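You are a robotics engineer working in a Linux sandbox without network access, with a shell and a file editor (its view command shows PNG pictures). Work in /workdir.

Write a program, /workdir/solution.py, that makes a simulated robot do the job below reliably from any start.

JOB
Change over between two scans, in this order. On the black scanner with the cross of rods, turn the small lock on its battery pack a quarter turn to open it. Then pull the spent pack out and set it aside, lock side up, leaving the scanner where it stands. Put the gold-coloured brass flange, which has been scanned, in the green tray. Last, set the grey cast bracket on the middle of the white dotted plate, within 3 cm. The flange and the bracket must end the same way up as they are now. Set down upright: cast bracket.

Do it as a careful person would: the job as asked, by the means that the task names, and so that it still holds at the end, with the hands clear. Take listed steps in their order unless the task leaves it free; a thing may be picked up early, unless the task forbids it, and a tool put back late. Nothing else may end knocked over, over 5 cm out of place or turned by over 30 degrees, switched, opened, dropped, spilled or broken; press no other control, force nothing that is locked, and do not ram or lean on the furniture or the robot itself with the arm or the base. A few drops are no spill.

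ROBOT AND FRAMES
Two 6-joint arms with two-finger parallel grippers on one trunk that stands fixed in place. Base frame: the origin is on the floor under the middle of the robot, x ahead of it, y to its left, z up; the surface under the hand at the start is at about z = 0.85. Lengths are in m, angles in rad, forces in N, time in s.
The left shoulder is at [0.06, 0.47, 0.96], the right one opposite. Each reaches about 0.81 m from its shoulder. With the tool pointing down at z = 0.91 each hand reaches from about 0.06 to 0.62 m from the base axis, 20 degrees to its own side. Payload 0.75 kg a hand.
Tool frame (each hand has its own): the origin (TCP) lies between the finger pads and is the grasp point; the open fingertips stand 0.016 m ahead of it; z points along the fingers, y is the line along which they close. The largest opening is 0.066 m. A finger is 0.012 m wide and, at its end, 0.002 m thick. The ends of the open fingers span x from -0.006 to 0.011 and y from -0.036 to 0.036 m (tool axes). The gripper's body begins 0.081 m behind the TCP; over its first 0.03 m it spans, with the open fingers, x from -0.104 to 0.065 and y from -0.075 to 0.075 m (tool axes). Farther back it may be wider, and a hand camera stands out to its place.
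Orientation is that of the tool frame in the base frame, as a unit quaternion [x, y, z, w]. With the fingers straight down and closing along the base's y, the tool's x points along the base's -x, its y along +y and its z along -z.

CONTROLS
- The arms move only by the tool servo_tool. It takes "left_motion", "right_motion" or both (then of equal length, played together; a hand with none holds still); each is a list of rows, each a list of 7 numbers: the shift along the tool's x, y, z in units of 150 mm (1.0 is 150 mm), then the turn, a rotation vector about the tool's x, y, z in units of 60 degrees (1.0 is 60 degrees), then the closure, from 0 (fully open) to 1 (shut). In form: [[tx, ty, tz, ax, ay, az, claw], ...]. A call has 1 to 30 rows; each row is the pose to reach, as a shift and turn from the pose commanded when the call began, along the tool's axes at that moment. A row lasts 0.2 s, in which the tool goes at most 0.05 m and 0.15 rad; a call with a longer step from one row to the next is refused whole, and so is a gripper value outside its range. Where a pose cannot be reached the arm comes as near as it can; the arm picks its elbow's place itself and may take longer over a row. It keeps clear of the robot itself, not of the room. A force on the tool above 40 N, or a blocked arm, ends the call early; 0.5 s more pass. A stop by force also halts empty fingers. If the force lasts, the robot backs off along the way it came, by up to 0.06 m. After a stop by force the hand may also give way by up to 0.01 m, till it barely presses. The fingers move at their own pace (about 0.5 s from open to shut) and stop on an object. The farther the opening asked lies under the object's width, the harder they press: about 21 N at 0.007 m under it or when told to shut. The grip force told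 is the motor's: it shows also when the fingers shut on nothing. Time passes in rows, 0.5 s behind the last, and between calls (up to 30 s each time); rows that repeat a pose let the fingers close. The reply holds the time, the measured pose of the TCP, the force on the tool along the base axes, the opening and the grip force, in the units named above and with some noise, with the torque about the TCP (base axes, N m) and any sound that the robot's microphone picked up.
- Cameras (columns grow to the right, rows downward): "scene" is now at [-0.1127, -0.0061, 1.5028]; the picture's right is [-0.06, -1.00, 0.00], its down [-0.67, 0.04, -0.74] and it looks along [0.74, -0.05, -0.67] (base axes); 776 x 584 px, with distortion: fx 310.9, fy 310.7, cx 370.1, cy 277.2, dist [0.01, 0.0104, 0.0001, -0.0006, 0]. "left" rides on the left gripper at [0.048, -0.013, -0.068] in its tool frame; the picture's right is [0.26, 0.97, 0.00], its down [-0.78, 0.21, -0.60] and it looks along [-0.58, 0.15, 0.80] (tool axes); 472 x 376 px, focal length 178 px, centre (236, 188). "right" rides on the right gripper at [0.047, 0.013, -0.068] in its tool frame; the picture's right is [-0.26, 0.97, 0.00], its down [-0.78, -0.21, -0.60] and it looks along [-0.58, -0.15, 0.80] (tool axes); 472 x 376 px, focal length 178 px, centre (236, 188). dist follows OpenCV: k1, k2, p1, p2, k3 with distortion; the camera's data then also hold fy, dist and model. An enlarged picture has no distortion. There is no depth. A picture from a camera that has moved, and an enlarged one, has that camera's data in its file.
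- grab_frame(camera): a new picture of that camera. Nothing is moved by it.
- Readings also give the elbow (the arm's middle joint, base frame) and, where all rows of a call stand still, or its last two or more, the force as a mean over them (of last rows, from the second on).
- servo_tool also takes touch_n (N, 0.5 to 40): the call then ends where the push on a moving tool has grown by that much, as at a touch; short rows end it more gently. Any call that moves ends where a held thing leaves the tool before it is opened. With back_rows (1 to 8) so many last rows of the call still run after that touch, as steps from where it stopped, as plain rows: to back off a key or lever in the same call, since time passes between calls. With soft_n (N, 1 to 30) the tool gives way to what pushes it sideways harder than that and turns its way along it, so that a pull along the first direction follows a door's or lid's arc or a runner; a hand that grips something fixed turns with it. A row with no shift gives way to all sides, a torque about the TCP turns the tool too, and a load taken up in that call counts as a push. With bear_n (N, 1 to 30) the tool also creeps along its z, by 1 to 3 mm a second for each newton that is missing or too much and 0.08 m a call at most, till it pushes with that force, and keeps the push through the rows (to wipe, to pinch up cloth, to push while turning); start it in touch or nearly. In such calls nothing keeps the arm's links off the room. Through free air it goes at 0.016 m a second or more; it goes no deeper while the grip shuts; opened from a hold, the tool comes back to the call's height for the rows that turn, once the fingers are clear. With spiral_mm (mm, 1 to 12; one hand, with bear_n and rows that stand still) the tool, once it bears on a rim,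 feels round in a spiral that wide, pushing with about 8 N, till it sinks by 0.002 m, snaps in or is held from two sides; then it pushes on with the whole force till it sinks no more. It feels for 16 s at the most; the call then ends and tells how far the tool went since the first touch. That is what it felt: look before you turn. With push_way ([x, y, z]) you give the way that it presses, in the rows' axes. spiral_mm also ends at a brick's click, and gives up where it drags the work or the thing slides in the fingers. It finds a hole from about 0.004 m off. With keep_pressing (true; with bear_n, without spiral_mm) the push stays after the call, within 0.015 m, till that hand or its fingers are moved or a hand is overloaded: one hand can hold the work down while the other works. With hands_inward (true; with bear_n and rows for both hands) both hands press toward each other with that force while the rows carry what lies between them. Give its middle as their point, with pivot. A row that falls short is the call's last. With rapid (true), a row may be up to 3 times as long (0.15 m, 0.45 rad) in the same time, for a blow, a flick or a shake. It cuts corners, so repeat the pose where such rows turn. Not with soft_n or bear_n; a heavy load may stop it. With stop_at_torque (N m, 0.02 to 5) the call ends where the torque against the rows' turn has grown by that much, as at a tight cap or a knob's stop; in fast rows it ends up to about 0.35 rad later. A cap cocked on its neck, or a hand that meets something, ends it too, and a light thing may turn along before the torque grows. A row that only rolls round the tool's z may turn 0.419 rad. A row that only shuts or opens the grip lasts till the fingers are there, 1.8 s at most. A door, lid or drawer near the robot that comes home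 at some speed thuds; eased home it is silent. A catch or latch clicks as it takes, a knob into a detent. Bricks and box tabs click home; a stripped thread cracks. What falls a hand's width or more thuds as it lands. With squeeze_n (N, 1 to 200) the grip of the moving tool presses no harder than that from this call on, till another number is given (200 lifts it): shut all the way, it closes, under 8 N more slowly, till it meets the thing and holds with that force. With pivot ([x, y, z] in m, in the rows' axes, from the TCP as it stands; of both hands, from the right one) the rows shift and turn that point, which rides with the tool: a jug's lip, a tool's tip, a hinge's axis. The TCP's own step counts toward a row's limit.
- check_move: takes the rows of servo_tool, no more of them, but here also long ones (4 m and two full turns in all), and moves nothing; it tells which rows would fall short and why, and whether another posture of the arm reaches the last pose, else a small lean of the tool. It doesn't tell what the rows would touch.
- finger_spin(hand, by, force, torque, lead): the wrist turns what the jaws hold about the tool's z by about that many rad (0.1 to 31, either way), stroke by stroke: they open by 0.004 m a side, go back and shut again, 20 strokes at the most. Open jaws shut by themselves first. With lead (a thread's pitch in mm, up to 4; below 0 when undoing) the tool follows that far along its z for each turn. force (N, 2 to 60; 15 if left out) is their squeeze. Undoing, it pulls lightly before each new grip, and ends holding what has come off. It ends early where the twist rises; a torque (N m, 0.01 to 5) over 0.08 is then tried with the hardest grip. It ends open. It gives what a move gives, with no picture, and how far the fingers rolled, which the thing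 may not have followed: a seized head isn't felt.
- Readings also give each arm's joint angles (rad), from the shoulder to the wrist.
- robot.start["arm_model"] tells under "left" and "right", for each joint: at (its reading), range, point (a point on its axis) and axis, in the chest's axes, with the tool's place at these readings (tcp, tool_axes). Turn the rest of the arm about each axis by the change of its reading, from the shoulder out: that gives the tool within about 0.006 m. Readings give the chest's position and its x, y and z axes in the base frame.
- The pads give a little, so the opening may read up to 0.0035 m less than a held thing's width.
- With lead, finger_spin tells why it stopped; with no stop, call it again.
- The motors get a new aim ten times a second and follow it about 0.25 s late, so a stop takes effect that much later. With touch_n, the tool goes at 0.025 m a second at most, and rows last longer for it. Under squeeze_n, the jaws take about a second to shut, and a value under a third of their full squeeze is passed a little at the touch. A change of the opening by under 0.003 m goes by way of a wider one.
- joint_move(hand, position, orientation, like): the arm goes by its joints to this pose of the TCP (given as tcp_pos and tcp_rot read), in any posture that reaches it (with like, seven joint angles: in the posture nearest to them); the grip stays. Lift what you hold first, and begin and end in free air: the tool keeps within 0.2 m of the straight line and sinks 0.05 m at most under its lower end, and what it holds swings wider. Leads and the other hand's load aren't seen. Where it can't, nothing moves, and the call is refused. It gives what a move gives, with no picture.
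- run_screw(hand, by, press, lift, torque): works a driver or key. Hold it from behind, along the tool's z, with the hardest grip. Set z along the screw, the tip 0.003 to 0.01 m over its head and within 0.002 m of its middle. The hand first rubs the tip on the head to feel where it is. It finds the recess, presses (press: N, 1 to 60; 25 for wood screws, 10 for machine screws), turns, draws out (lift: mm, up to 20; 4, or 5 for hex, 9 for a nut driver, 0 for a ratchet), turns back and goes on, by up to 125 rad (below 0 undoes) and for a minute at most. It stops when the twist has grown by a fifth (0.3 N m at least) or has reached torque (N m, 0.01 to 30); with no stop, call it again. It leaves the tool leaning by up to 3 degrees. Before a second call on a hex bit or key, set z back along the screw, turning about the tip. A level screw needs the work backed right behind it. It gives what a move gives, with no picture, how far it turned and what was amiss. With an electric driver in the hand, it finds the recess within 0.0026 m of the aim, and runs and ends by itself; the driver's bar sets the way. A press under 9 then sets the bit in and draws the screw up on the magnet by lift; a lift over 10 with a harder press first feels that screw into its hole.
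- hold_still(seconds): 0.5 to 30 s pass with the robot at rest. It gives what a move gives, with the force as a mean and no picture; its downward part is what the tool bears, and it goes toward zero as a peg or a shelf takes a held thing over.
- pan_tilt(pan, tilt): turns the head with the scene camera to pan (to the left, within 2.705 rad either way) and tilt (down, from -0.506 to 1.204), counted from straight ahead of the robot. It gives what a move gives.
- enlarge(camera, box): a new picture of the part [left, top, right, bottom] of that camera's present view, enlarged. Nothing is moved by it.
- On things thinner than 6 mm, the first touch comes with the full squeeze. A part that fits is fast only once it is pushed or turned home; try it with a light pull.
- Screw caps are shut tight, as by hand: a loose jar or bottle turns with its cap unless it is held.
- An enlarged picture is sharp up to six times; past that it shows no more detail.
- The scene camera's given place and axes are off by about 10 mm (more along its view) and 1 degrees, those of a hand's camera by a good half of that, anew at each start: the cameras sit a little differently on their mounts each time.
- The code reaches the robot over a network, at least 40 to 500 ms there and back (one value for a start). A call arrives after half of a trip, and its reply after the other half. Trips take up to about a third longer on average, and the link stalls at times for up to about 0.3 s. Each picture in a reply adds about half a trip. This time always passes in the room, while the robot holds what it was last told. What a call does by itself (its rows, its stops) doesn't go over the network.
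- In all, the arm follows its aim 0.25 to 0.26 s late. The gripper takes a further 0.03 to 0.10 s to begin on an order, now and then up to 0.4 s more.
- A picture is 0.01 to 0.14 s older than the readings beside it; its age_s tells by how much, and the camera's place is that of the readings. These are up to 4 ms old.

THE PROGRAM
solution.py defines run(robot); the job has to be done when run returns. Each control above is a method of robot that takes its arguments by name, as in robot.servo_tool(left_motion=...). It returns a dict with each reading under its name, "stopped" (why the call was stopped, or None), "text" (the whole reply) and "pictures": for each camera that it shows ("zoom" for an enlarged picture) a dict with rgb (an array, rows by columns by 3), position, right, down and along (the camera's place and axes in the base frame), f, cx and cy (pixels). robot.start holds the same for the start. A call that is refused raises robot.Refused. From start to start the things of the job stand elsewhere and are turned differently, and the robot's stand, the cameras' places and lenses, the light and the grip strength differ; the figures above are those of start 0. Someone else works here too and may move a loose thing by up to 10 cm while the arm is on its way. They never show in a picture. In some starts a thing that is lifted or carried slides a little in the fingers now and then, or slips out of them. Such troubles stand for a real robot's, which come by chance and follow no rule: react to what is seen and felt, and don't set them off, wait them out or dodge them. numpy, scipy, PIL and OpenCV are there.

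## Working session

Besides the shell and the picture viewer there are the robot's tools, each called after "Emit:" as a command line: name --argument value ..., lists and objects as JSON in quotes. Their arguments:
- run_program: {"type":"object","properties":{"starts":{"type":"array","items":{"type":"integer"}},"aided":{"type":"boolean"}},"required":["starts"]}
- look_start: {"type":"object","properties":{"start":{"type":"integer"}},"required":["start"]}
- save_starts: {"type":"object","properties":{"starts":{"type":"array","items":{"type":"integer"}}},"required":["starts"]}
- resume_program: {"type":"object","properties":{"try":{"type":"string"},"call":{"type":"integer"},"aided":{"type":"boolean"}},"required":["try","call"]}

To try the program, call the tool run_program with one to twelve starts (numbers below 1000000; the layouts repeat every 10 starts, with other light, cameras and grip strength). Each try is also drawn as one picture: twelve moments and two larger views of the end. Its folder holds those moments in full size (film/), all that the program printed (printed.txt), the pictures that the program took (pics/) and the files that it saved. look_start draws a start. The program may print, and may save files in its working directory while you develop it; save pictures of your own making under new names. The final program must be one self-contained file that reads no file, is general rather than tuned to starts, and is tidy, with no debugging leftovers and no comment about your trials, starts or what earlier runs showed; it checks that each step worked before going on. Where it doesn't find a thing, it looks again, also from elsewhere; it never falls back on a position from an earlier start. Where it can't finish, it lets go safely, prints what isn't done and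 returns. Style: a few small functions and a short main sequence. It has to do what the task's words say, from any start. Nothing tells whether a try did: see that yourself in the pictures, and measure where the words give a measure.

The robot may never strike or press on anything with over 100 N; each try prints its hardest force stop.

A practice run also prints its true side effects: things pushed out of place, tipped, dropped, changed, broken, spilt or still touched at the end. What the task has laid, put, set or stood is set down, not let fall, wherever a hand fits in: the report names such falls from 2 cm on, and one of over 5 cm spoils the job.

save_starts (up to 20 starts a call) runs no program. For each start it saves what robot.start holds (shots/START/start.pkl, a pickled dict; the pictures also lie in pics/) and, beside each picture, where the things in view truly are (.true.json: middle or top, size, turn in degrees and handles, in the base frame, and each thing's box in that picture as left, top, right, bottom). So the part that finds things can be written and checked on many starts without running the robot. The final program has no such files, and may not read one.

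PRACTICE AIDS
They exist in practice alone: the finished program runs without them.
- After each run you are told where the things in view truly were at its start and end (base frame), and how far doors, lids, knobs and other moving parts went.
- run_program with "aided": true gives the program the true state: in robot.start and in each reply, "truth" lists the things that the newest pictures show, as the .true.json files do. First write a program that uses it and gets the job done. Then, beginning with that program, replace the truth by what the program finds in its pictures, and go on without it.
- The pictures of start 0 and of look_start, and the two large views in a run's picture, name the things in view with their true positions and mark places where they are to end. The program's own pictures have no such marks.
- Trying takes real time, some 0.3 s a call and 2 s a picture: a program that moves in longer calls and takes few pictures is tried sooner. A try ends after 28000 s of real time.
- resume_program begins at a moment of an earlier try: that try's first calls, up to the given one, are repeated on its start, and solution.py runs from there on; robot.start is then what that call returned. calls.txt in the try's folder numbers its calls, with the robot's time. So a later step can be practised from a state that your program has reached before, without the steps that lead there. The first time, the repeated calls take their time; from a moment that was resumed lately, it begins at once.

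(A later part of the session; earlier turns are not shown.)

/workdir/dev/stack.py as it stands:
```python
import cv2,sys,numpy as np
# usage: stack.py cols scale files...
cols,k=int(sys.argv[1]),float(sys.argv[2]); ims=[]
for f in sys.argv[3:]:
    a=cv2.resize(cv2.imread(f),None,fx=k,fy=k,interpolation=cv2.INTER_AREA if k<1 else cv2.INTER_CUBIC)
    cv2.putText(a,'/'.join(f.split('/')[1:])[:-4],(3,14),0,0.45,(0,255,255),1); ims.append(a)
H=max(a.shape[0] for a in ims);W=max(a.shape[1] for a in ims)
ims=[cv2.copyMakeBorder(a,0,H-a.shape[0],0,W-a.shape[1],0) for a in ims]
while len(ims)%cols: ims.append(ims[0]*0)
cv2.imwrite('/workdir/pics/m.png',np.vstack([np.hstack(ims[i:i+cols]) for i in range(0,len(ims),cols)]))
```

```bash
cd /workdir && cat src/a_head.py src/b_shape.py src/c_models.py src/d_vision.py
```

```text
"""Change-over between two scans: unlock and remove the scanner's battery pack,
put the brass flange in the green tray, set the cast bracket on the dotted plate.

Things are found by fitting edge models to pictures: roughly with the head camera,
then exactly with a hand camera that is first calibrated on its own fingers.
"""
import contextlib
import itertools
from collections import namedtuple

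import cv2
import numpy as np
from scipy import ndimage
from scipy.spatial import ConvexHull
from scipy.spatial.transform import Rotation as Rot

MM, DEG = 0.001, np.pi / 180
UP = np.array([0.0, 0.0, 1.0])
BENCH = 0.85


class Failed(Exception):
    """A step that cannot be finished."""


class Hitch(Failed):
    """A slip or a hold-up, after which the step can be begun again."""


class Pose(namedtuple("Pose", "pos rot")):
    """A place and an orientation."""

    def at(self, points):
        return self.pos + self.rot.apply(points)

    def local(self, points):
        return self.rot.inv().apply(points - self.pos)

    def times(self, other):
        return Pose(self.at(other.pos), self.rot * other.rot)

    def inverse(self):
        return Pose(self.local(np.zeros(3)), self.rot.inv())

    def shifted(self, by):
        return Pose(self.pos + by, self.rot)

    def swung(self, rot, about):
        return Pose(about + rot.apply(self.pos - about), rot * self.rot)

    def angle_to(self, other):
        return (self.rot * other.rot.inv()).magnitude()

    @property
    def yaw(self):
        return bearing(self.rot.apply([1, 0, 0]))

    @property
    def axis(self):
        return self.rot.apply(UP)

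    @property
    def fallen(self):
        return self.axis[2] < 0.5


def turn(angle):
    return Rot.from_rotvec(angle * UP)


def wrap(angle):
    return (angle + np.pi) % (2 * np.pi) - np.pi


def length(vector):
    return np.linalg.norm(vector, axis=-1)


def apart(a, b):
    """The distance between two points as seen from above."""
    return length((a - b)[:2])


def bearing(vector):
    return np.arctan2(vector[1], vector[0])


def lattice(centre, half, step):
    """Points that fill a box."""
    axes = [np.linspace(-h, h, int(2 * h / step + 1.5)) for h in half]
    return centre + np.stack(np.meshgrid(*axes), -1).reshape(-1, 3)


ORIGIN = Pose(np.zeros(3), turn(0))


# ---------------------------------------------------------------- edge models (in mm)

class Shape:
    """Points along the edges of convex solids and of flat marks (bright on their left)."""

    def __init__(self, solids=(), marks=(), spacing=3.0):
        edges, self.hulls = [], []
        for corners in solids:
            hull = ConvexHull(corners)
            self.hulls.append(hull.equations * [1, 1, 1, MM])
            for face, others in enumerate(hull.neighbors):
                for k, other in enumerate(others):
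                    n1, n2 = hull.equations[[face, other], :3]
                    if other > face and n1 @ n2 < 0.9999:
                        edges.append((*hull.points[np.delete(hull.simplices[face], k)], n1, n2, False))
        for line, normal in marks:
            line = np.array(line, float)
            edges += [(a, b, normal, normal, True) for a, b in zip(line, line[1:])]
        samples = []
        for a, b, *rest in edges:
            count = max(1, int(length(b - a) / spacing + 0.37))
            way = (b - a) / length(b - a)
            samples += [((a + (b - a) * (k + 0.5) / count) * MM, way, *rest) for k in range(count)]
        self.points, self.ways, self.n1, self.n2, self.marked = map(np.array, zip(*samples))

    def seen_from(self, eye):
        """Indices of the points that show as an edge from this place (own frame)."""
        sight = eye - self.points
        sight /= length(sight)[:, None]
        f1, f2 = (self.n1 * sight).sum(1), (self.n2 * sight).sum(1)
        crease = (self.n1 * self.n2).sum(1) < 0.8
        seen = np.where(self.marked, f1 > 0.25, (f1 * f2 < 0) | (crease & (f1 > 0)))
        start = self.points + 2 * MM * sight
        for planes in self.hulls:
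            rate = sight @ planes[:, :3].T + 1e-12
            reach = -(start @ planes[:, :3].T + planes[:, 3] + 0.2 * MM) / rate
            seen &= np.where(rate < 0, reach, 0).max(1).clip(0) > np.where(rate > 0, reach, 9).min(1)
        return np.flatnonzero(seen)


def box(xs, ys, zs):
    return np.array(list(itertools.product(xs, ys, zs)), float)


def ring(centre, radius, normal=UP, count=12):
    """A closed polygon, anticlockwise about the normal."""
    u = np.cross(normal, [0.6, 0.48, 0.64])
    angles = np.linspace(0, 2 * np.pi, count + 1)[:, None]
    return centre + radius * (np.cos(angles) * u + np.sin(angles) * np.cross(normal, u)) / length(u)


def disc(start, end, radius, count=24):
    axis = np.subtract(end, start) / length(np.subtract(end, start))
    return np.vstack([ring(centre, radius, axis, count)[1:] for centre in (start, end)])


def hole(centre, radius, count=8):
    return ring(centre, radius, UP, count)[::-1], UP



def fingers(gap):
    """The fingers' outline as the hand camera sees it (tool frame)."""
    lines = ([(7.3, 0, 16), (-2.4, 0, 16), (-15.5, 3.6, -20)],
             [(13.3, 15.4, -14), (7.3, 2.3, 16)],
             [(-0.4, 2.3, -6), (-9.1, 4.8, -30)])
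    marks = [([(x, side * (gap / 2 / MM + y), z) for x, y, z in line][::-side], np.array([0.6, 0, -0.8]))
             for side in (1, -1) for line in lines]
    return Shape(marks=marks, spacing=1.5)


def octagon(half_x, half_y, z):
    """A closed section of the pack, anticlockwise."""
    right = np.array([(half_x - 4, -half_y), (half_x, 4 - half_y), (half_x, half_y - 4), (half_x - 4, half_y)])
    return np.c_[np.vstack([right, -right, right[0]]) + [0, 11], np.full(9, z)]


def stripe(start, end, across):
    """The two long edges of a light stripe on an upright face."""
    normal = np.cross(end - start, across)
    return [([start, end], normal / length(normal)), ([end + across, start + across], normal / length(normal))]


# Scanner and pack: origin on the pack's top under the lock, y toward the letter A and away from the rods.
LETTER = [([(x, 12.05 + y, 0) for x, y in line + line[:1]], UP) for line in (
    [(6.07, 0), (1.54, 12.45), (-1.54, 12.45), (-6.07, 0), (-3.48, 0), (-2.38, 3.18), (2.38, 3.18), (3.48, 0)],
    [(1.78, 5.14), (-1.78, 5.14), (0, 10.53)])]
DOTS = [(ring((0, -103, -44.4) + 79 * rod + 8.4 * face, 5.1, face, 8), face)
        for rod in np.array([(1, 0, 0), (-1, 0, 0), UP])
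        for face in np.array([(0, 1, 0), (0, -1, 0), np.cross(rod, (0, 1, 0)), np.cross((0, 1, 0), rod)], float)]
RIM = octagon(18.2, 25.3, -8.8)
BAND = [edge for a, b in zip(RIM, RIM[1:]) for edge in stripe(a, b, 2.5 * UP)]
RIBS = [edge for side in (1, -1) for y in range(1, 22, 5)
        for edge in stripe(*(np.array([18 * side, y - 1.1 * side, z]) for z in (-12, -22)), [0, 2.2 * side, 0])]
CAP = np.vstack([octagon(15.1, 22.1, 0), octagon(18.1, 25.2, -6.3)])
PACK_MARKS = LETTER * 3 + BAND + RIBS + [(ring(1.9 * UP, 8.2, UP, 16), UP)]
PACK_EDGES = Shape([np.vstack([CAP, octagon(18.1, 25.2, -30)])], PACK_MARKS, spacing=2.5)
SCANNER_EDGES = Shape(marks=LETTER + DOTS, spacing=2)
SCANNER_DETAIL = Shape([CAP], PACK_MARKS + DOTS, spacing=2.5)
WING_EDGES = Shape([box((-9.8, 9.8), (-1.8, 1.8), (1.8, 12))], spacing=1)

# The other things: origin under their middle.
FLANGE_EDGES = Shape(
    [disc((0, 0, 0), (0, 0, 9.5), 40, 32), disc((0, 0, 9.5), (0, 0, 40), 20)],
    [hole((0, 0, 40), 13, 16)] + [hole(turn(k * 60 * DEG).apply([30, 0, 9.5]), 3.5) for k in range(6)])
PLATE_EDGES = Shape(
    [box((-64.8, 64.8), (-49.5, 49.5), (2, 16))],
    [hole((-51.2 + 13 * i, -27.2 + 13.4 * j, 16), 2.7, 4) for i in range(9) for j in range(6)], spacing=4)
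BRACKET_EDGES = Shape(
    [box((-44.3, 44.3), (-29.4, 29.4), (0.5, 9.6)), box((35.5, 44.3), (-29.4, 29.4), (0.5, 63.3)),
     [(x, y, z) for y in (-4.1, 4.1) for x, z in ((-35.8, 9.6), (35.5, 9.6), (35.5, 58.1))],
     disc((-30.8, -18.5, 9.6), (-30.8, -18.5, 16.8), 8.4), disc((35.5, 18.6, 42.5), (26, 18.6, 42.5), 8.3)])
TRAY_EDGES = Shape(
    [box((-110, 110), (-80, 80), (1, 42.5))],
    [([(x * 106.7, y * 76.7, 42.5) for x, y in ((1, 1), (1, -1), (-1, -1), (-1, 1), (1, 1))], UP)], spacing=8)

# ---------------------------------------------------------------- pictures

class View:
    """A picture without distortion, with its camera's place."""

    def __init__(self, picture, mount=None):
        self.rgb, self.f = picture["rgb"], picture["f"]
        self.centre = np.array([picture["cx"], picture["cy"]]) - 0.5
        self.size = np.array(self.rgb.shape[1::-1])
        axes = np.array([picture["right"], picture["down"], picture["along"]])
        self.camera = Pose(np.array(picture["position"]), Rot.from_matrix(axes.T))
        if mount:
            self.camera = self.camera.times(mount)
        self.grey = np.sqrt(self.rgb.mean(2, dtype=np.float32) / 255)
        self.slope = [ndimage.gaussian_filter(self.grey, 1.0, order=order) for order in ((0, 1), (1, 0))]

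    def project(self, points):
        local = (points - self.camera.pos) @ self.camera.rot.as_matrix()
        return local[..., :2] / local[..., 2:].clip(1e-3) * self.f + self.centre

    def on_level(self, point, z):
        """Where the line of sight through the point meets a level plane."""
        sight = point - self.camera.pos
        return point + sight * (z - point[2]) / sight[2]

    def inside(self, pixels):
        return ((pixels > 2) & (pixels < self.size - 3)).all(-1)

    def outline(self, shape, pose):
        """The shape's visible edge points, their pixels and the unit vectors across the edges."""
        index = shape.seen_from(pose.local(self.camera.pos))
        pixels = self.project(pose.at(shape.points[index]))
        way = self.project(pose.at(shape.points[index] + 1e-4 * shape.ways[index])) - pixels
        return index, pixels, way[:, ::-1] * [1, -1] / (length(way)[:, None] + 1e-9)

    def edge_maps(self, slack):
        """For 16 directions, signed and unsigned: how well an edge shows within slack pixels."""
        gx, gy = self.slope
        size = np.hypot(gx, gy) + 1e-6
        kernel = np.ones((2 * slack + 1,) * 2, np.uint8)
        maps = [cv2.dilate(size / (size + 0.008) * ((gx * np.cos(a) + gy * np.sin(a)) / size).clip(0) ** 8, kernel)
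                for a in np.arange(16, dtype=np.float32) * np.pi / 8]
        return np.array(maps + [np.maximum(maps[k], maps[k - 8]) for k in range(16)])

    def nearest_edges(self, pixels, across, marked, reach):
        """How far across each model edge the picture's edge lies, and how clear it is (0 to 1)."""
        steps = np.arange(-reach - 1, reach + 1.01, 0.5)
        where = (pixels[:, None] + steps[:, None] * across[:, None]).T[::-1]
        gx, gy = (ndimage.map_coordinates(g, where, order=1).T for g in self.slope)
        rise = gx * across[:, :1] + gy * across[:, 1:]
        rise = np.where(marked[:, None], rise, abs(rise))
        rise *= rise ** 2 / (gx ** 2 + gy ** 2 + 1e-12)
        left, mid, right = rise[:, :-4], rise[:, 2:-2], rise[:, 4:]
        clear = np.where((mid >= rise[:, 1:-3]) & (mid >= rise[:, 3:-1]), mid.clip(0), 0)
        clear /= clear + np.where(marked, 0.02, 0.008)[:, None]
        best = np.arange(len(pixels)), (clear * np.exp(-0.5 * (steps[2:-2] / reach) ** 2)).argmax(1)
        between = (right - left) / (2 * (2 * mid - left - right).clip(1e-6))
        return steps[2:-2][best[1]] + between[best].clip(-0.5, 0.5), clear[best]


def search(shape, view, spots, rots, slack, anchor=(0, 0, 0), keep=4):
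    """The likeliest poses that put the shape's anchor point on one of the spots."""
    if not len(spots):
        return []
    maps, found = view.edge_maps(slack), []
    width = 0.2 * length(spots[0] - view.camera.pos)  # within a tile this wide the shape looks much the same
    tiles = np.unique(np.floor(spots[:, :2] / width), axis=0, return_inverse=True)[1].ravel()
    for tile, rot in itertools.product(set(tiles), rots):
        places = spots[tiles == tile] - rot.apply(anchor)
        index, _, across = view.outline(shape, Pose(places.mean(0), rot))
        layer = np.round(bearing(across.T) * 8 / np.pi).astype(int) % 16 + 16 * ~shape.marked[index]
        for every, kept in ((len(index) // 40 + 1, 30), (1, 1)):
            pixels = view.project(places[:, None] + rot.apply(shape.points)[index[::every]])
            u, v = np.round(pixels).clip(0, view.size - 1).astype(int).transpose(2, 0, 1)
            scores = (maps[layer[::every], v, u] * view.inside(pixels)).sum(1) / max(len(index), 1)
            places = places[np.argsort(-scores)[:kept]]
        found.append((scores.max(), Pose(places[0], rot)))
    best = []
    for _, pose in sorted(found, key=lambda item: -item[0]):
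        if all(length(pose.pos - p.pos) > 0.008 or pose.angle_to(p) > 0.3 for p in best):
            best.append(pose)
        if len(best) == keep:
            break
    return best


def refine(shape, views, guess, doubt, reaches=(5, 4, 3, 2, 2, 2)):
    """Fits the pose to the edges; doubt is the guess's spread (x, y, z, then turns). Gives (match, pose)."""
    def moved(x):
        return Pose(guess.pos + x[:3] * doubt[:3], Rot.from_rotvec(x[3:] * doubt[3:]) * guess.rot)

    doubt, x, match = np.array(doubt), np.zeros(6), 0.0
    for reach in reaches:
        poses, rows = [moved(x + step) for step in np.vstack([np.zeros(6), 0.01 * np.eye(6)])], []
        for view in views:
            index, pixels, across = view.outline(shape, poses[0])
            use = view.inside(pixels)
            if use.any():
                index, pixels, across = index[use], pixels[use], across[use]
                rates = [((view.project(p.at(shape.points[index])) - pixels) * across).sum(1) / 0.01 for p in poses[1:]]
                rows.append(np.column_stack([*rates, *view.nearest_edges(pixels, across, shape.marked[index], reach)]))
        if sum(map(len, rows)) < 8:
            return 0.0, guess
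        rates, off, clear = np.split(np.vstack(rows), [6, 7], axis=1)
        step = np.zeros((6, 1))
        for scale in (reach, reach / 2, reach / 3):
            weighted = rates * clear ** 2 / (1 + ((off - rates @ step) / scale) ** 2)
            step = np.linalg.solve(weighted.T @ rates + 2 * np.eye(6), weighted.T @ off - 2 * x[:, None])
        x += step.ravel()
        match = np.mean(clear * np.exp(-0.5 * ((off - rates @ step) / 1.2) ** 2))
    return match, moved(x)


def best_fit(shape, views, guesses, doubt):
    fits = (refine(shape, views, guess, doubt) for guess in guesses)
    return max(fits, key=lambda fit: fit[0], default=(0.0, None))


def enlarged(robot, camera, whole, point, focal, mount):
    """A closer picture round the point, with about this focal length."""
    half = whole.size / np.clip(focal / whole.f, 1.05, 6) / 2
    middle = np.clip(whole.project(point), half, whole.size - half)
    reply = robot.enlarge(camera=camera, box=[int(v) for v in (*(middle - half), *(middle + half))])
    return View(reply["pictures"]["zoom"], mount)
```

```bash
cd /workdir && cat src/e_things.py src/f_arm.py
```

```text
# ---------------------------------------------------------------- the things

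def tinted(low, high):
    def mask(view):
        hued = cv2.inRange(cv2.cvtColor(view.rgb, cv2.COLOR_RGB2HSV), (low, 80, 25), (high, 255, 255))
        return ndimage.maximum_filter(ndimage.minimum_filter(hued, 3), int(0.08 * view.f)) > 0
    return mask


def white_on_dark(view):
    size = int(0.014 * view.f)
    ground = cv2.morphologyEx(view.grey, cv2.MORPH_OPEN, np.ones((size, size)))
    return (view.grey - ground > 0.15) & (cv2.blur(view.grey, (3 * size,) * 2) < 0.72)


def near_edges(view):
    return cv2.blur(np.hypot(*view.slope), (int(0.04 * view.f),) * 2) > 0.005


def tipped(by, count):
    return [Rot.from_rotvec(turn(k * 2 * np.pi / count).apply([0, by * DEG, 0])) for k in range(count)]


class Thing:
    """What is known of a thing beforehand (mm, degrees).

    level: its origin's height over the bench; hint: marks the pixels that may show its anchor point;
    yaws: the turns to try; boxes: the room it takes; holds: (cost, point, heading of the hand, width) for gripping it;
    falls: how it may lie after a slip; detail: its edges from close by.
    """

    def __init__(self, name, edges, anchor, hint, yaws, boxes, level=0, holds=(), falls=(), detail=None):
        self.name, self.edges, self.hint, self.detail = name, edges, hint, detail or edges
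        self.level, self.anchor, self.boxes = level * MM, np.array(anchor) * MM, np.array(boxes) * MM
        self.upright = [turn(yaw * DEG) for yaw in yaws]
        self.fallen = [rot * fall for rot in self.upright for fall in falls]
        self.holds = [(cost, np.array(point) * MM, heading * DEG, width * MM) for cost, point, heading, width in holds]


SCANNER = Thing("scanner", SCANNER_EDGES, (0, 17, 0), white_on_dark, range(0, 360, 5), level=137, detail=SCANNER_DETAIL,
                boxes=[[(-46, 46), (-120, 40), (-137, -25)], [(-87, 87), (-115, -50), (-137, -30)],
                       [(-10, 10), (-113, -93), (-25, 43)]])
PACK = Thing("battery pack", PACK_EDGES, (0, 11, -15), near_edges, range(0, 360, 10), level=30,
             boxes=[[(-19, 19), (-15, 36), (-30, 12)]], falls=tipped(90, 4),
             holds=[(1, (0, 11, -11), 0, 50), (1, (0, 11, -11), 180, 50), (0, (0, 11, -11), -90, 36),
                    (0, (0, 11, -11), 90, 36), (0.5, (0, 18, -11), 90, 36), (2, (0, 24, -11), 90, 36)])
FLANGE = Thing("flange", FLANGE_EDGES, (0, 0, 20), tinted(12, 32), range(0, 60, 15),
               boxes=[[(-40, 40), (-40, 40), (0, 40)]], falls=tipped(16, 6) + tipped(34, 12),
               holds=[(0, (0, 0, 29), heading, 40) for heading in range(0, 360, 20)])
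BRACKET = Thing("bracket", BRACKET_EDGES, (10, 0, 20), near_edges, range(0, 360, 10),
                boxes=[[(-45, 45), (-30, 30), (0, 64)]], falls=tipped(17, 4), holds=[(0, (13, 0, 27), 0, 8)])
PLATE = Thing("plate", PLATE_EDGES, (0, 0, 16), near_edges, range(0, 180, 6), boxes=[[(-65, 65), (-50, 50), (0, 16)]])
TRAY = Thing("tray", TRAY_EDGES, (0, 0, 30), tinted(42, 85), range(0, 180, 4),
             boxes=[[(-110, 110), (-80, 80), (0, 4)],
                    [(-110, -106), (-80, 80), (0, 43)], [(106, 110), (-80, 80), (0, 43)],
                    [(-110, 110), (-80, -76), (0, 43)], [(-110, 110), (76, 80), (0, 43)]])


class Head:
    """The scene camera."""

    def __init__(self, robot):
        self.robot, self.mount, self.pan, self.whole = robot, ORIGIN, None, None

    def face(self, pan):
        if pan != self.pan:
            self.robot.pan_tilt(pan=pan, tilt=0.7)
            self.robot.hold_still(seconds=0.5)
            self.pan, self.whole = pan, View(self.robot.grab_frame(camera="scene")["pictures"]["scene"])

    def view(self, point, focal):
        return enlarged(self.robot, "scene", self.whole, point, focal, self.mount)

    @staticmethod
    def fit(thing, view, guess):
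        tilt = 5 * DEG if thing.fallen else DEG
        return refine(thing.edges, [view], guess, [10 * MM, 10 * MM, 8 * MM, tilt, tilt, 4 * DEG], (7, 5, 4, 3, 2, 2))

    def check(self, thing, guess):
        """(match, pose) from a close picture of where the thing seems to be; a fallen one must show better."""
        view = self.view(guess.at(thing.anchor), 1100 if thing is TRAY else 1700)
        match, pose = self.fit(thing, view, guess)
        log("  head", thing.name, match, pose.pos / MM, pose.yaw / DEG, "tilt", np.arccos(pose.axis[2]) / DEG)
        dump("head_" + thing.name, [view], [(thing.edges, pose)])
        if not thing.fallen:  # standing on the bench tells its distance better than its size does
            anchor = pose.at(thing.anchor)
            pose = pose.shifted(view.on_level(anchor, BENCH + thing.level + thing.anchor[2]) - anchor)
        return (match, Pose(pose.pos, turn(pose.yaw))) if pose.axis[2] > np.cos(8 * DEG) else (match - 0.1, pose)

    def candidates(self, thing, centre, half, rots):
        """(match, pose) for what may be the thing, level with the centre and within half of it."""
        centre = centre + UP * thing.anchor[2]
        view, spots = self.view(centre, 850), lattice(centre, (half, half, 0), 3.5 * MM)
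        spots = spots[view.inside(view.project(spots))]
        u, v = view.project(spots).round().astype(int).T
        spots = spots[ndimage.binary_dilation(thing.hint(view))[v, u]]
        guesses = search(thing.edges, view, spots, rots, 3, thing.anchor, keep=6)
        return [self.fit(thing, view, guess) for guess in guesses]

    def find(self, thing, centres, half, rots, last=None):
        """The thing's pose, or None if it doesn't show. Less of it need show where it was last."""
        match, pose = self.check(thing, last) if last else (0.0, None)
        if match > 0.55:
            return pose
        fits = [(match + 0.1 * bool(last and apart(pose.pos, last.pos) < 0.015), pose)]
        rough = [fit for centre in centres for fit in self.candidates(thing, centre, half, rots)]
        for match, pose in sorted(rough, key=lambda fit: -fit[0])[:3]:
            if match > 0.33 and max(fit[0] for fit in fits) < 0.6:
                fits.append(self.check(thing, pose))
        match, pose = max(fits, key=lambda fit: fit[0])
        return pose if match > 0.46 else None

    def agree(self, seen, exact):
        """Corrects the camera's aim by a point that a hand has measured."""
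        camera = self.whole.camera.times(self.mount)
        seen, exact = (camera.local(point) / length(camera.local(point)) for point in (seen, exact))
        self.mount = Pose(self.mount.pos, self.mount.rot * Rot.from_rotvec(np.cross(seen, exact)))
        log("  head mount", self.mount.rot.as_rotvec() / DEG)


# ---------------------------------------------------------------- arms

UPPER, FORE, HAND = 0.306, 0.300, 0.200             # link lengths
REACH, OPEN = 0.592, 0.066                          # shoulder to wrist, finger gap
HIGH = BENCH + 0.24                                 # the hands travel above everything on the bench
FRICTION = np.array([1.5, 13, 4, 1, 3, 1]) * 1e-3   # how far each joint trails its command
LIMITS = np.array([3, 3, 3, 1.9, 2.08, 2.98])       # how far each joint is turned at most
ALIGNED = 0.27                                      # the wrist's bend below which it may flip over
STRETCHED = 0.95                                    # the elbow's bend below which friction reads as a great force
QUARTER = Rot.from_euler("y", 90 * DEG)


def pointing(heading, tilt):
    """Fingers tilted from straight down toward the heading, with the hand camera on the low side."""
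    return Rot.from_euler("ZY", [heading, np.pi - tilt])


class Arm:
    """One arm; its commands allow for the sag and the friction of its joints."""

    def __init__(self, robot, side):
        self.robot, self.side = robot, side
        self.shoulder = np.array([0.06, 0.47 if side == "left" else -0.47, 0.96])
        self.read(robot.start)
        self.command, self.claw, self.held = self.pose, 0.0, 0.0
        self.lead, self.heading = np.zeros(6), np.zeros(6)
        self.mount, self.lean = None, turn(0)

    def read(self, reply):
        self.pose = Pose(np.array(reply[self.side + "_tcp_pos"]), Rot.from_quat(reply[self.side + "_tcp_rot"]))
        self.gap = reply[self.side + "_finger_gap"]
        self.last = reply  # debug

    def wrist(self, pose):
        return pose.pos - HAND * pose.axis - self.shoulder

    def joints(self, pose):
        wrist = self.wrist(pose)
        bend = np.arccos(min((wrist @ wrist - UPPER ** 2 - FORE ** 2) / (2 * UPPER * FORE), 0.9999))
        dip = -np.arctan2(wrist[2], length(wrist[:2])) - np.arctan2(FORE * np.sin(bend), UPPER + FORE * np.cos(bend))
        hand = Rot.from_euler("ZY", [bearing(wrist), dip + bend]).inv() * pose.rot * QUARTER.inv()
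        return np.r_[bearing(wrist), dip, bend, hand.as_euler("XYX")]

    def tool(self, q):
        upper, fore = Rot.from_euler("ZY", q[:2]), Rot.from_euler("ZY", [q[0], q[1] + q[2]])
        rot = fore * Rot.from_euler("XYX", q[3:]) * QUARTER
        wrist = self.shoulder + upper.apply([UPPER, 0, 0]) + fore.apply([FORE, 0, 0])
        return Pose(wrist + rot.apply([0, 0, HAND]), rot)

    def within_reach(self, pose):
        """The pose, drawn back toward the shoulder if it is too far."""
        wrist = self.wrist(pose)
        return pose.shifted(wrist * [1, 1, 0] * min(0, np.sqrt(REACH ** 2 - wrist[2] ** 2) / length(wrist[:2]) - 1))

    def play(self, poses):
        """Commands the poses one after the other. Tells whether it ended early."""
        for first in range(0, len(poses), 30):
            part = poses[first:first + 30]
            shifts = [self.command.inverse().times(pose) for pose in part]
            rows = [[*(shift.pos / 0.15), *(shift.rot.as_rotvec() / (60 * DEG)), self.claw] for shift in shifts]
            reply = self.robot.servo_tool(**{self.side + "_motion": np.array(rows).tolist()})
            self.read(reply)
            short = "out of reach" in reply["text"] or length(part[-1].pos - self.pose.pos) > 0.07
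            stop = reply["stopped"] or short
            self.command = self.pose if stop else part[-1]
            if stop: log("STOP", str(stop)[:90] if reply["stopped"] else [l[:200] for l in reply["text"].split("\n") if "reach" in l], reply[self.side + "_wrist_force"], self.gap / MM, self.pose.pos / MM, self.joints(self.pose)[2])
            if self.gap < 0.7 * self.held:
                self.held = 0.0
                raise Hitch(f"the {self.side} hand has lost its hold")
            if stop:
                return stop

    def drive(self, changes, pace):
        """Turns the joints by one change after the other; a pace of 1 is about 0.2 m/s."""
        aim, heading, poses = self.joints(self.command), self.heading, []
        steps = [(self.joints(self.pose) + self.lead - aim, 1.0)]
        for change in changes:
            moving, before = abs(change) > 0.002, heading
            heading = np.where(moving, np.sign(change), heading * (change != 0))
            if aim[2] + sum(step[2] for step, _ in steps) < STRETCHED + 0.1 and moving[1] != moving[2]:
                heading[1:3] = np.where(moving[1:3], 1, 0.4) * heading[1:3][moving[1:3]]
            steps += [((heading - before) * FRICTION, 1.0), (change, pace)]
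        for step, speed in steps:
            probe = [self.tool(aim + step * k / 4) for k in range(5)]
            size = max(max(length(a.pos - b.pos) / 0.04, a.angle_to(b) / 0.13) for a, b in zip(probe, probe[1:]))
            count = int(np.ceil(4 * size / speed - 0.01))
            poses += [self.tool(aim + step * (k + 1) / count) for k in range(count)]
            aim = aim + step
        stop = self.play(poses + [self.tool(aim)])
        if not stop:
            self.lead, self.heading = wrap(aim - self.joints(self.pose)), heading
        return stop

    def stairs(self, start, end):
        """Joint angles on the way to the end. Near full stretch the shoulder and the elbow take turns where they
        turn against each other, the one that lifts first: together their friction would pass for a push."""
        way, points = [], np.linspace(start, end, 2 + int(abs(end - start)[1] / 0.035))
        if np.prod((end - start)[1:3]) < 0 and abs(end - start)[1:3].min() > 0.002:
                if min(a[2], b[2]) < STRETCHED:
                    corner, rot = self.tool(np.r_[(a[0] + b[0]) / 2, np.minimum(a, b)[1:]]), self.tool((a + b) / 2).rot
                    way += [a, self.joints(Pose(corner.at(-HAND * UP) + rot.apply(HAND * UP), rot)), b]
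        return [q for q, before in zip(way + [end], [start] + way) if (q != before).any()]

    def move(self, *targets, pace=1.0):
        """Goes through the targets. Friction can pass for a push, so one stop isn't the end."""
        path = np.array([self.joints(target) for target in targets]).clip(-LIMITS, LIMITS)
        for _ in range(3):
            way = [self.joints(self.pose)]
            for end in path:
                way += self.stairs(way[-1], end)
            stop = self.drive(np.diff(way, axis=0), pace)
            if not stop:
                return
            path, pace = path[length(path - self.joints(self.pose)).argmin():], pace / 2
        raise Hitch(f"the {self.side} arm is held up")

    def settle(self, target, within=2 * MM, pace=0.5, tries=5):
        """Goes to the target; what is left is made up without the shoulder, which sticks the most."""
        self.move(target, pace=pace)
        free = np.eye(6)[[0, 2, 4]]
        for _ in range(tries):
            q, miss = self.joints(self.pose), target.pos - self.pose.pos
            if length(miss) < within:
                break
            rates = np.column_stack([(self.tool(q + 1e-3 * joint).pos - self.tool(q).pos) / 1e-3 for joint in free])
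            change = np.linalg.solve(rates, miss) @ free if length(miss) < 8 * MM else self.joints(target) - q
            self.drive([change], pace)
        log("  settle", (self.pose.pos - target.pos) / MM, (self.pose.rot * target.rot.inv()).as_rotvec() / DEG)

    def travel(self, target):
        """Goes up, across and down to the target, unless that is close by."""
        close = length(target.pos - self.pose.pos) < 0.06 and target.angle_to(self.pose) < 20 * DEG
        over = [self.within_reach(pose.shifted(UP * max(0, HIGH - pose.pos[2]))) for pose in (self.pose, target)]
        self.move(*([] if close else over), target)

    def backed(self, pose, by):
        """A pose this much higher on the fingers' way in, which ends steeply."""
        return self.within_reach(pose.shifted(by * UP - by ** 2 / 0.08 * pose.axis * [1, 1, 0]))

    def stand(self, heading, out, tilt=0.0):
        return Pose(self.shoulder + turn(heading).apply([out, 0, 0.17]), pointing(heading, tilt))

    def park(self):
        home = self.stand(-55 * DEG if self.side == "left" else 0.0, 0.15)
        if length(home.pos - self.pose.pos) > 0.03:
            self.travel(home)

    def open(self, gap=OPEN):
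        self.claw, self.held = 1 - gap / OPEN, 0.0
        self.play([self.command] * 3)

    def shut(self):
        self.claw = 1.0
        for _ in range(2):
            if not self.play([self.command] * 3):
                break
        return self.gap

    def picture(self):
        return View(self.robot.grab_frame(camera=self.side)["pictures"][self.side], self.mount)

    def closer(self, whole, point, focal):
        return enlarged(self.robot, self.side, whole, point, focal, self.mount)

    def calibrate(self):
        """Finds how the hand camera sits on its mount, from where it shows the fingers."""
        shape, heading = fingers(self.gap), self.joints(self.pose)[0]
        for tilt in (60, 20, 85):
            self.move(self.stand(heading, 0.3, tilt * DEG))
            whole = self.picture()
            guesses = search(shape, whole, lattice(self.pose.pos, [0.015] * 3, 1.5 * MM), [self.pose.rot], 3)
            views = [whole, self.closer(whole, self.pose.pos, 320)]
            match, seen = best_fit(shape, views, guesses, [6 * MM] * 3 + [0.6 * DEG] * 3)
            log("fingers", self.side, match)
            if match > 0.42:
                self.mount = whole.camera.inverse().times(self.pose).times(seen.inverse()).times(whole.camera)
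                log("mount", self.side, self.mount.pos / MM, self.mount.rot.as_rotvec() / DEG)
                return
        raise Failed(f"the {self.side} hand camera doesn't show the fingers")

    def as_seen(self, pose):
        """A pose as the hand camera shows it: the hand leans a little from how it is read."""
        return pose.swung(self.lean.inv(), self.pose.pos)

    def locate(self, thing, guess, half):
        """The thing's exact pose as this hand sees it within half of the guess, or None.
        A slight lean is the hand's own; a greater one is the thing's."""
        whole, guess, small = self.picture(), self.as_seen(guess), thing in (SCANNER, PACK)
        close = self.closer(whole, guess.at(thing.anchor), (420 if small else 260) if half < 0.03 else 300)
        spots = lattice(guess.pos, (half, half, min(half, 0.02)), 2.5 * MM)
        spots = spots[close.inside(close.project(spots + guess.rot.apply(thing.anchor)))]
        guesses = search(thing.detail, whole, spots, [turn(k * 4 * DEG) * guess.rot for k in range(-2, 3)], 2, keep=6)
        match, pose = best_fit(thing.detail, [whole, close], guesses, [8 * MM] * 3 + [3 * DEG] * 3)
        if pose: log("  hand", thing.name, match, pose.pos / MM, pose.yaw / DEG, "lean", np.cross(pose.axis, UP) / DEG, "off", (pose.pos - guess.pos) / MM)
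        dump("hand_" + thing.name, [whole, close], [(thing.detail, pose)])
        if match < (0.39 if small else 0.5):  # the lock's wing may hide the letter
            return None
        if length(np.cross(self.lean.apply(pose.axis), UP)) < 8 * DEG:
            self.lean = Rot.from_rotvec(np.cross(pose.axis, UP))
        return pose.swung(self.lean, self.pose.pos)
```

```bash
cd /workdir && cat src/g_plan.py; cat dev/test_rec.py; cat dev/s.py; cat dev/mk.sh
```

```text
# ---------------------------------------------------------------- planning

PAD = np.array([2, 0, 9]) * MM  # the part of the fingers that grips
HAND_POINTS = MM * np.vstack([lattice(centre, half, 14) for centre, half in (
    ((-1, 0, -22), (14, 45, 6)), ((-2, 0, -55), (22, 60, 14)), ((1, 0, -92), (32, 75, 16)),  # fingers and their rail
    ((53, 0, -77), (8, 22, 8)), ((-83, 0, -108), (24, 22, 20)))])                            # cameras


def clearance(points, room):
    """How near the points come to the room's boxes; below zero inside one."""
    least = np.inf
    for pose, boxes in room:
        local = pose.local(points)[:, None]
        outside = np.maximum(boxes[..., 0] - local, local - boxes[..., 1])
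        least = min(least, (length(outside.clip(0)) + outside.max(-1).clip(max=0)).min())
    return least


def strain(arm, pose, thing):
    """Grows as the arm nears its limits. It stays well bent under the heavy flange, or friction passes for a push."""
    spare = (0.545 if thing is FLANGE else REACH) - length(arm.wrist(pose))
    if spare < 0:
        return np.inf
    q = arm.joints(pose)
    if q[4] < ALIGNED or (abs(q) > LIMITS - 0.1).any():
        return np.inf
    return (max(0, 0.05 - spare) / 0.025) ** 2 + (max(0, 0.48 - q[4]) / 0.1) ** 2 + 0.5 * q[3] ** 2 + 0.05 * q[5] ** 2


def crowding(arm, pose, room):
    """Grows as the hand nears anything at this pose or just before it."""
    gap = clearance(np.vstack([arm.backed(pose, by).at(HAND_POINTS) for by in (0, 0.03)]), room)
    return (max(0, 0.025 - gap) / 0.008) ** 2 if gap > -0.012 else np.inf


def cheapest(options, *extras):
    """Of (cost, option) pairs, the one that is cheapest with its extra costs, which are slow to work out."""
    best = np.inf, None
    for cost, option in sorted(options, key=lambda pair: pair[0]):
        for extra in extras:
            cost += extra(option) if cost < best[0] else 0
        best = (cost, option) if cost < best[0] else best
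    return best


def pinch(scanner, axis, side, angle):
    """The hand along the axis with its fingertips on the lock's wing, which stands at this angle."""
    across = side * np.cross(axis, turn(scanner.yaw + angle).apply([1, 0, 0]))
    across /= length(across)
    rot = Rot.from_matrix(np.column_stack([np.cross(across, axis), across, axis]))
    height = 3 * MM + abs(rot.apply(np.diag([4, 3, 0]) * MM)[:2, 2]).sum()
    return Pose(scanner.pos + UP * height + axis * [2 * MM, 2 * MM, 0] - rot.apply([2.5 * MM, 0, 16 * MM]), rot)


def plan_pinch(arm, scanner, room):
    """The (axis, side) for turning the lock by a roll of the hand; the wrist rather keeps away from the monitor."""
    def poses(option):
        return [pinch(scanner, *option, angle * DEG) for angle in (0, 45, 95)]

    options = []
    for aside, tilt, side in itertools.product(range(-20, 40, 10), range(0, 54, 2), (1, -1)):
        option = pointing(bearing(scanner.pos - arm.shoulder) + aside * DEG, tilt * DEG).apply(UP), side
        if np.ptp([arm.joints(pose)[5] for pose in poses(option)]) < np.pi:
            worst = max(strain(arm, pose, SCANNER) for pose in poses(option))
            options.append(((tilt / 20) ** 2 + max(0, 1 - aside / 10) + worst, option))
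    _, option = cheapest(options, lambda option: max(crowding(arm, pose, room) for pose in poses(option)))
    log("plan pinch", _, option and (np.arccos(-option[0][2]) / DEG, bearing(option[0]) / DEG, option[1]), option and [clearance(p.at(HAND_POINTS), room) / MM for p in poses(option)])
    if option is None:
        raise Failed("the lock is out of reach")
    return option


def grips(thing, fallen):
    """(cost, hand in the thing's frame, width) for all ways to grip it; the bracket is gripped clear of its wall."""
    tilts = range(30, 115, 6) if fallen else range(18 if thing is BRACKET else 0, 62, 3)
    rolls = (0, np.pi) if fallen or thing is BRACKET else (0,)
    for (cost, point, heading, width), tilt, roll in itertools.product(thing.holds, tilts, rolls):
        rot = pointing(heading, tilt * DEG) * turn(roll)
        yield cost + (min(tilt, 60) / 25) ** 2 + roll / 4, Pose(point - rot.apply(PAD), rot), width


def stances(arm, grip, goal):
    """The thing's poses at a goal: that is a pose itself, or else a point to stand on, turned as suits the arm."""
    if isinstance(goal, Pose):
        return [goal]
    if length(goal - arm.shoulder) > REACH + 0.8 * HAND:
        return []
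    ahead = bearing(goal - arm.shoulder) - bearing(grip.rot.apply([-0.01, 0, 1]))
    return [Pose(goal, turn(ahead + aside * DEG)) for aside in (-40, -20, 0, 20, 40)]


def plan_put(arm, thing, grip, goals, room, *extras):
    """(cost, hand) for setting a thing, gripped like this, down at the best of the (cost, goal, headroom) given."""
    puts = [(cost, pose.times(grip), headroom) for cost, goal, headroom in goals for pose in stances(arm, grip, goal)]
    options = [(cost + max(strain(arm, put, thing), strain(arm, put.shifted(UP * headroom), thing)), put)
               for cost, put, headroom in puts]
    return cheapest(options, lambda put: crowding(arm, put, room), *extras)


def plan_grip(arms, thing, pose, goals, room):
    """The (arm, hand in the thing's frame, width) that suits both taking the thing and setting it down."""
    def putting(option):
        arm, grip, _ = option
        alike = arm, *grip.local(np.outer([0, 1], UP)).round(3).ravel()
        if alike not in costs:
            costs[alike] = plan_put(arm, thing, grip, goals, room)[0]
        return costs[alike]

    costs = {}
    options = [(cost + strain(arm, pose.times(grip).shifted(UP * 0.01), thing), (arm, grip, width))
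               for arm in arms for cost, grip, width in grips(thing, pose.fallen)]
    _, option = cheapest(options, lambda option: crowding(option[0], pose.times(option[1]), room), putting)
    log("plan grip", thing.name, _, option and (option[0].side, np.arccos(-option[1].axis[2]) / DEG, bearing(pose.times(option[1]).axis) / DEG, option[2] / MM, clearance(pose.times(option[1]).at(HAND_POINTS), room) / MM, length(option[0].wrist(pose.times(option[1]))) / MM))
    if option is None:
        raise Failed(f"the {thing.name} is out of reach")
    return option


def route(arm, put, load, room):
    """The lowest way to above put on which the hand and its load (points, tool frame) stay clear, or None."""
    start = arm.pose
    about = (arm.joints(put) - arm.joints(start)) @ [1, 0, 0, 0, 0, -1]
    twist = about + wrap((put.rot * start.rot.inv()).as_rotvec()[2] - about)
    tip = (turn(-twist) * put.rot * start.rot.inv()).as_rotvec()
    count = 2 + int(max(length(put.pos - start.pos) / 0.03, abs(twist) / 0.25, length(tip) / 0.25))
    line = [Pose(start.pos + part * (put.pos - start.pos), turn(part * twist) * Rot.from_rotvec(part * tip) * start.rot)
            for part in np.linspace(0, 1, count)]
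    margin = min(0.014, clearance(start.at(load) + 0.03 * UP, room))
    for top in max(start.pos[2], put.pos[2] + 0.02) + np.arange(0, 0.1, 0.01):
        way = [arm.within_reach(pose.shifted(UP * (top - pose.pos[2]))) for pose in line]
        if all(clearance(p.at(load), room) >= margin and clearance(p.at(HAND_POINTS), room) > 0.003 for p in way):
            joints = np.array([arm.joints(pose) for pose in way])
            smooth = abs(np.diff(joints, axis=0)).max() < 1 and joints[:, 4].min() > 0.8 * ALIGNED
            return way if smooth and apart(way[-1].pos, put.pos) < 0.008 else None
    return None


def plan_carry(arm, thing, grip, goals, room):
    """Where the hand is to set down the thing that it holds, and its way there: the lower, the better."""
    def climb(put):
        way = route(arm, put, load, room)
        return 30 * (way[0].pos[2] - arm.pose.pos[2]) if way else np.inf

    load = grip.local(lattice(thing.boxes[0].mean(1), np.ptp(thing.boxes[0], axis=1) / 2, 0.014))
    _, put = plan_put(arm, thing, grip, goals, room, climb)
    if put is None:
        raise Hitch(f"there is no clear way for the {thing.name}")
    log("carry", thing.name, _, put.times(grip.inverse()).pos / MM, "rise", (route(arm, put, load, room)[0].pos[2] - put.pos[2]) / MM, "clear", clearance(put.at(HAND_POINTS), room) / MM)
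    return put, route(arm, put, load, room)

def run(robot):
    cell = Cell(robot); cell.head.face(0.1)
    for arm in (cell.left, cell.right): arm.park()
    cell.left.calibrate(); cell.left.park()
    for thing in (TRAY, PLATE, FLANGE, BRACKET): cell.find(thing)
    S=((.585,.346,56),(.589,.229,36),(.613,.343,82),(.617,.201,102),(.694,.276,-93))
    t=cell.places[TRAY].pos
    k=int(np.argmin([length(t[:2]-np.array(p)) for p in ((.5,.08),(.366,-.058),(.418,.056),(.375,.005),(.395,.11))]))
    x,y,a=S[k]
    cell.places[SCANNER]=cell.places[PACK]=Pose(np.array([x,y,.987]),turn(a*DEG))
    try: remove_pack(cell); print('ok')
    except Failed as e: print(e)
# compact summary of runs: python3 dev/s.py 024
import sys,glob,re
for d in sorted(glob.glob('runs/%s_*'%sys.argv[1])):
    try: L=open(d+'/log.txt').read().split('\n')
    except Exception: continue
    print('##',d[5:],open(d+'/printed.txt').read().strip()[:100])
    print('   wing',[ (l.split()[1],l.split()[2]) for l in L if l.startswith('  wing')], 'hand min',min([float(re.search(r' (0\.\d+) \[',l).group(1)) for l in L if l.startswith('  hand') and re.search(r' (0\.\d+) \[',l)] or [0]), 'takes',[l.split(' [')[0][6:10] for l in L if l.startswith('carry')])
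    for l in L:
        if l.startswith(('STOP','SLIP','  too wide','MOVED')): print('   ',re.sub(r'stopped in row|the commanded.*?\[','[',l)[:170])
#!/bin/bash
# usage: mk.sh test.py  -> solution.py from src + debug + test
cd /workdir; cat src/a_head.py dev/dbg.py src/[b-y]_*.py "$@" > solution.py; python3 -m py_compile solution.py && rm -rf __pycache__
```

View /workdir/runs/036_start120/film.png

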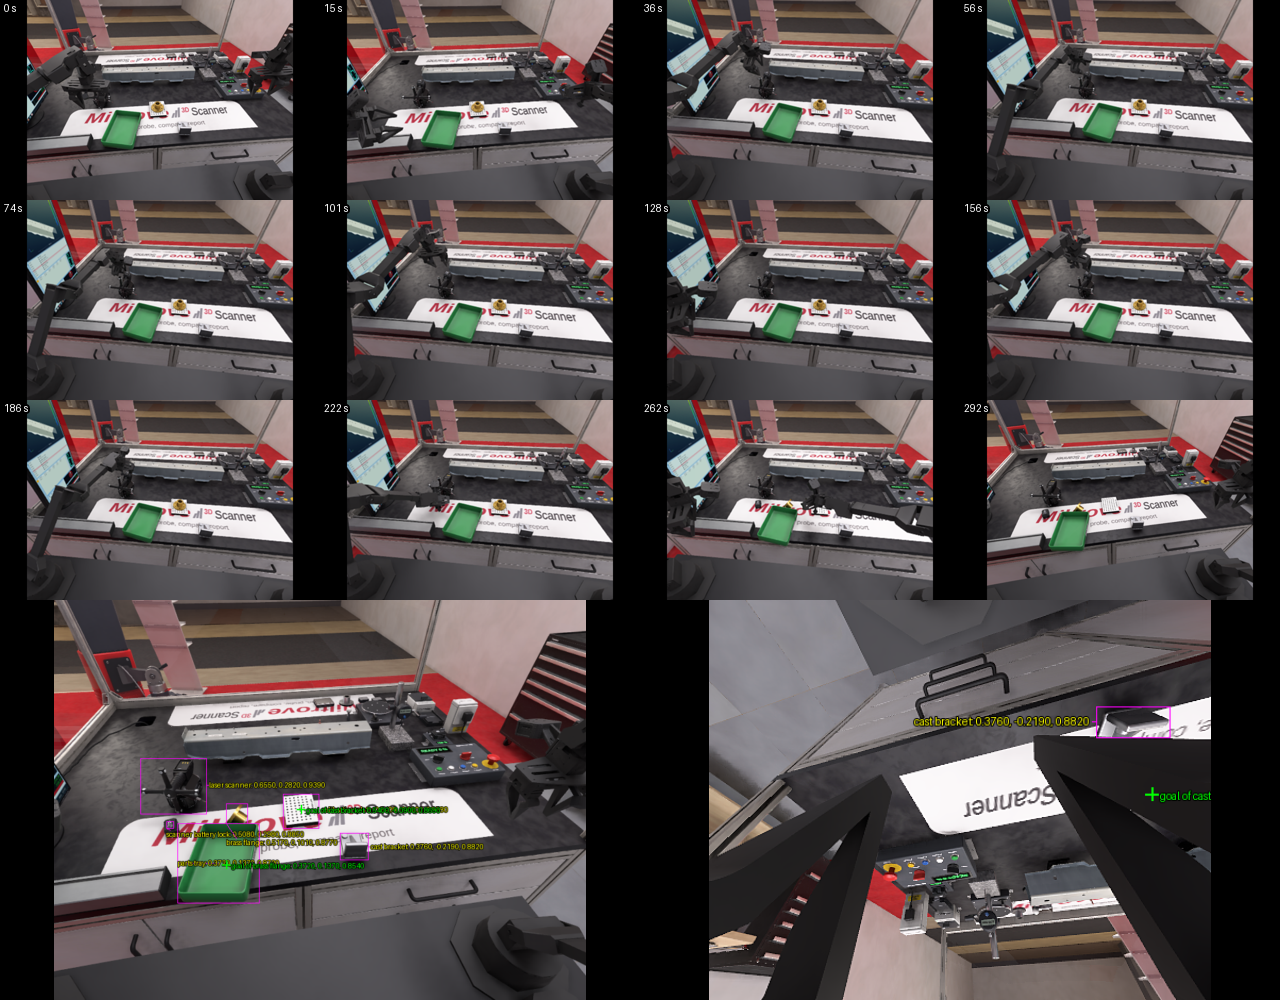

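```bash
cd /workdir && python3 dev/stack.py 3 0.6 runs/036_start120/d2[89]*.jpg runs/036_start120/d3[0-5]*.jpg; tail -40 runs/036_start120/calls.txt | cut -c1-150; ls runs/036_start120/pics | tail -20
```

```text
107 240.6 s servo_tool
108 240.8 s enlarge
109 241.3 s enlarge
110 242.1 s enlarge
111 242.6 s enlarge
112 243.1 s grab_frame
113 243.5 s enlarge
114 247.0 s servo_tool
115 248.6 s servo_tool
116 248.9 s grab_frame
117 249.3 s enlarge
118 250.9 s servo_tool
119 252.4 s servo_tool
120 254.0 s servo_tool
121 256.0 s servo_tool
122 258.1 s servo_tool
123 261.8 s servo_tool
124 263.2 s servo_tool
125 265.8 s servo_tool
126 271.8 s servo_tool
127 272.0 s enlarge
128 272.5 s enlarge
129 274.7 s enlarge
130 275.2 s enlarge
131 275.9 s enlarge
132 276.6 s enlarge
133 278.9 s enlarge
134 280.2 s enlarge
135 280.7 s enlarge
136 281.2 s enlarge
137 282.8 s pan_tilt
138 284.1 s hold_still
139 284.3 s grab_frame
140 284.8 s enlarge
141 287.0 s enlarge
142 288.1 s enlarge
143 288.6 s enlarge
144 289.1 s enlarge
145 290.9 s servo_tool
146 292.2 s servo_tool
164_zoom.json
164_zoom.png
165_zoom.json
165_zoom.png
166_zoom.json
166_zoom.png
167_zoom.json
167_zoom.png
170_scene.json
170_scene.png
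171_zoom.json
171_zoom.png
172_zoom.json
172_zoom.png
173_zoom.json
173_zoom.png
174_zoom.json
174_zoom.png
175_zoom.json
175_zoom.png
```

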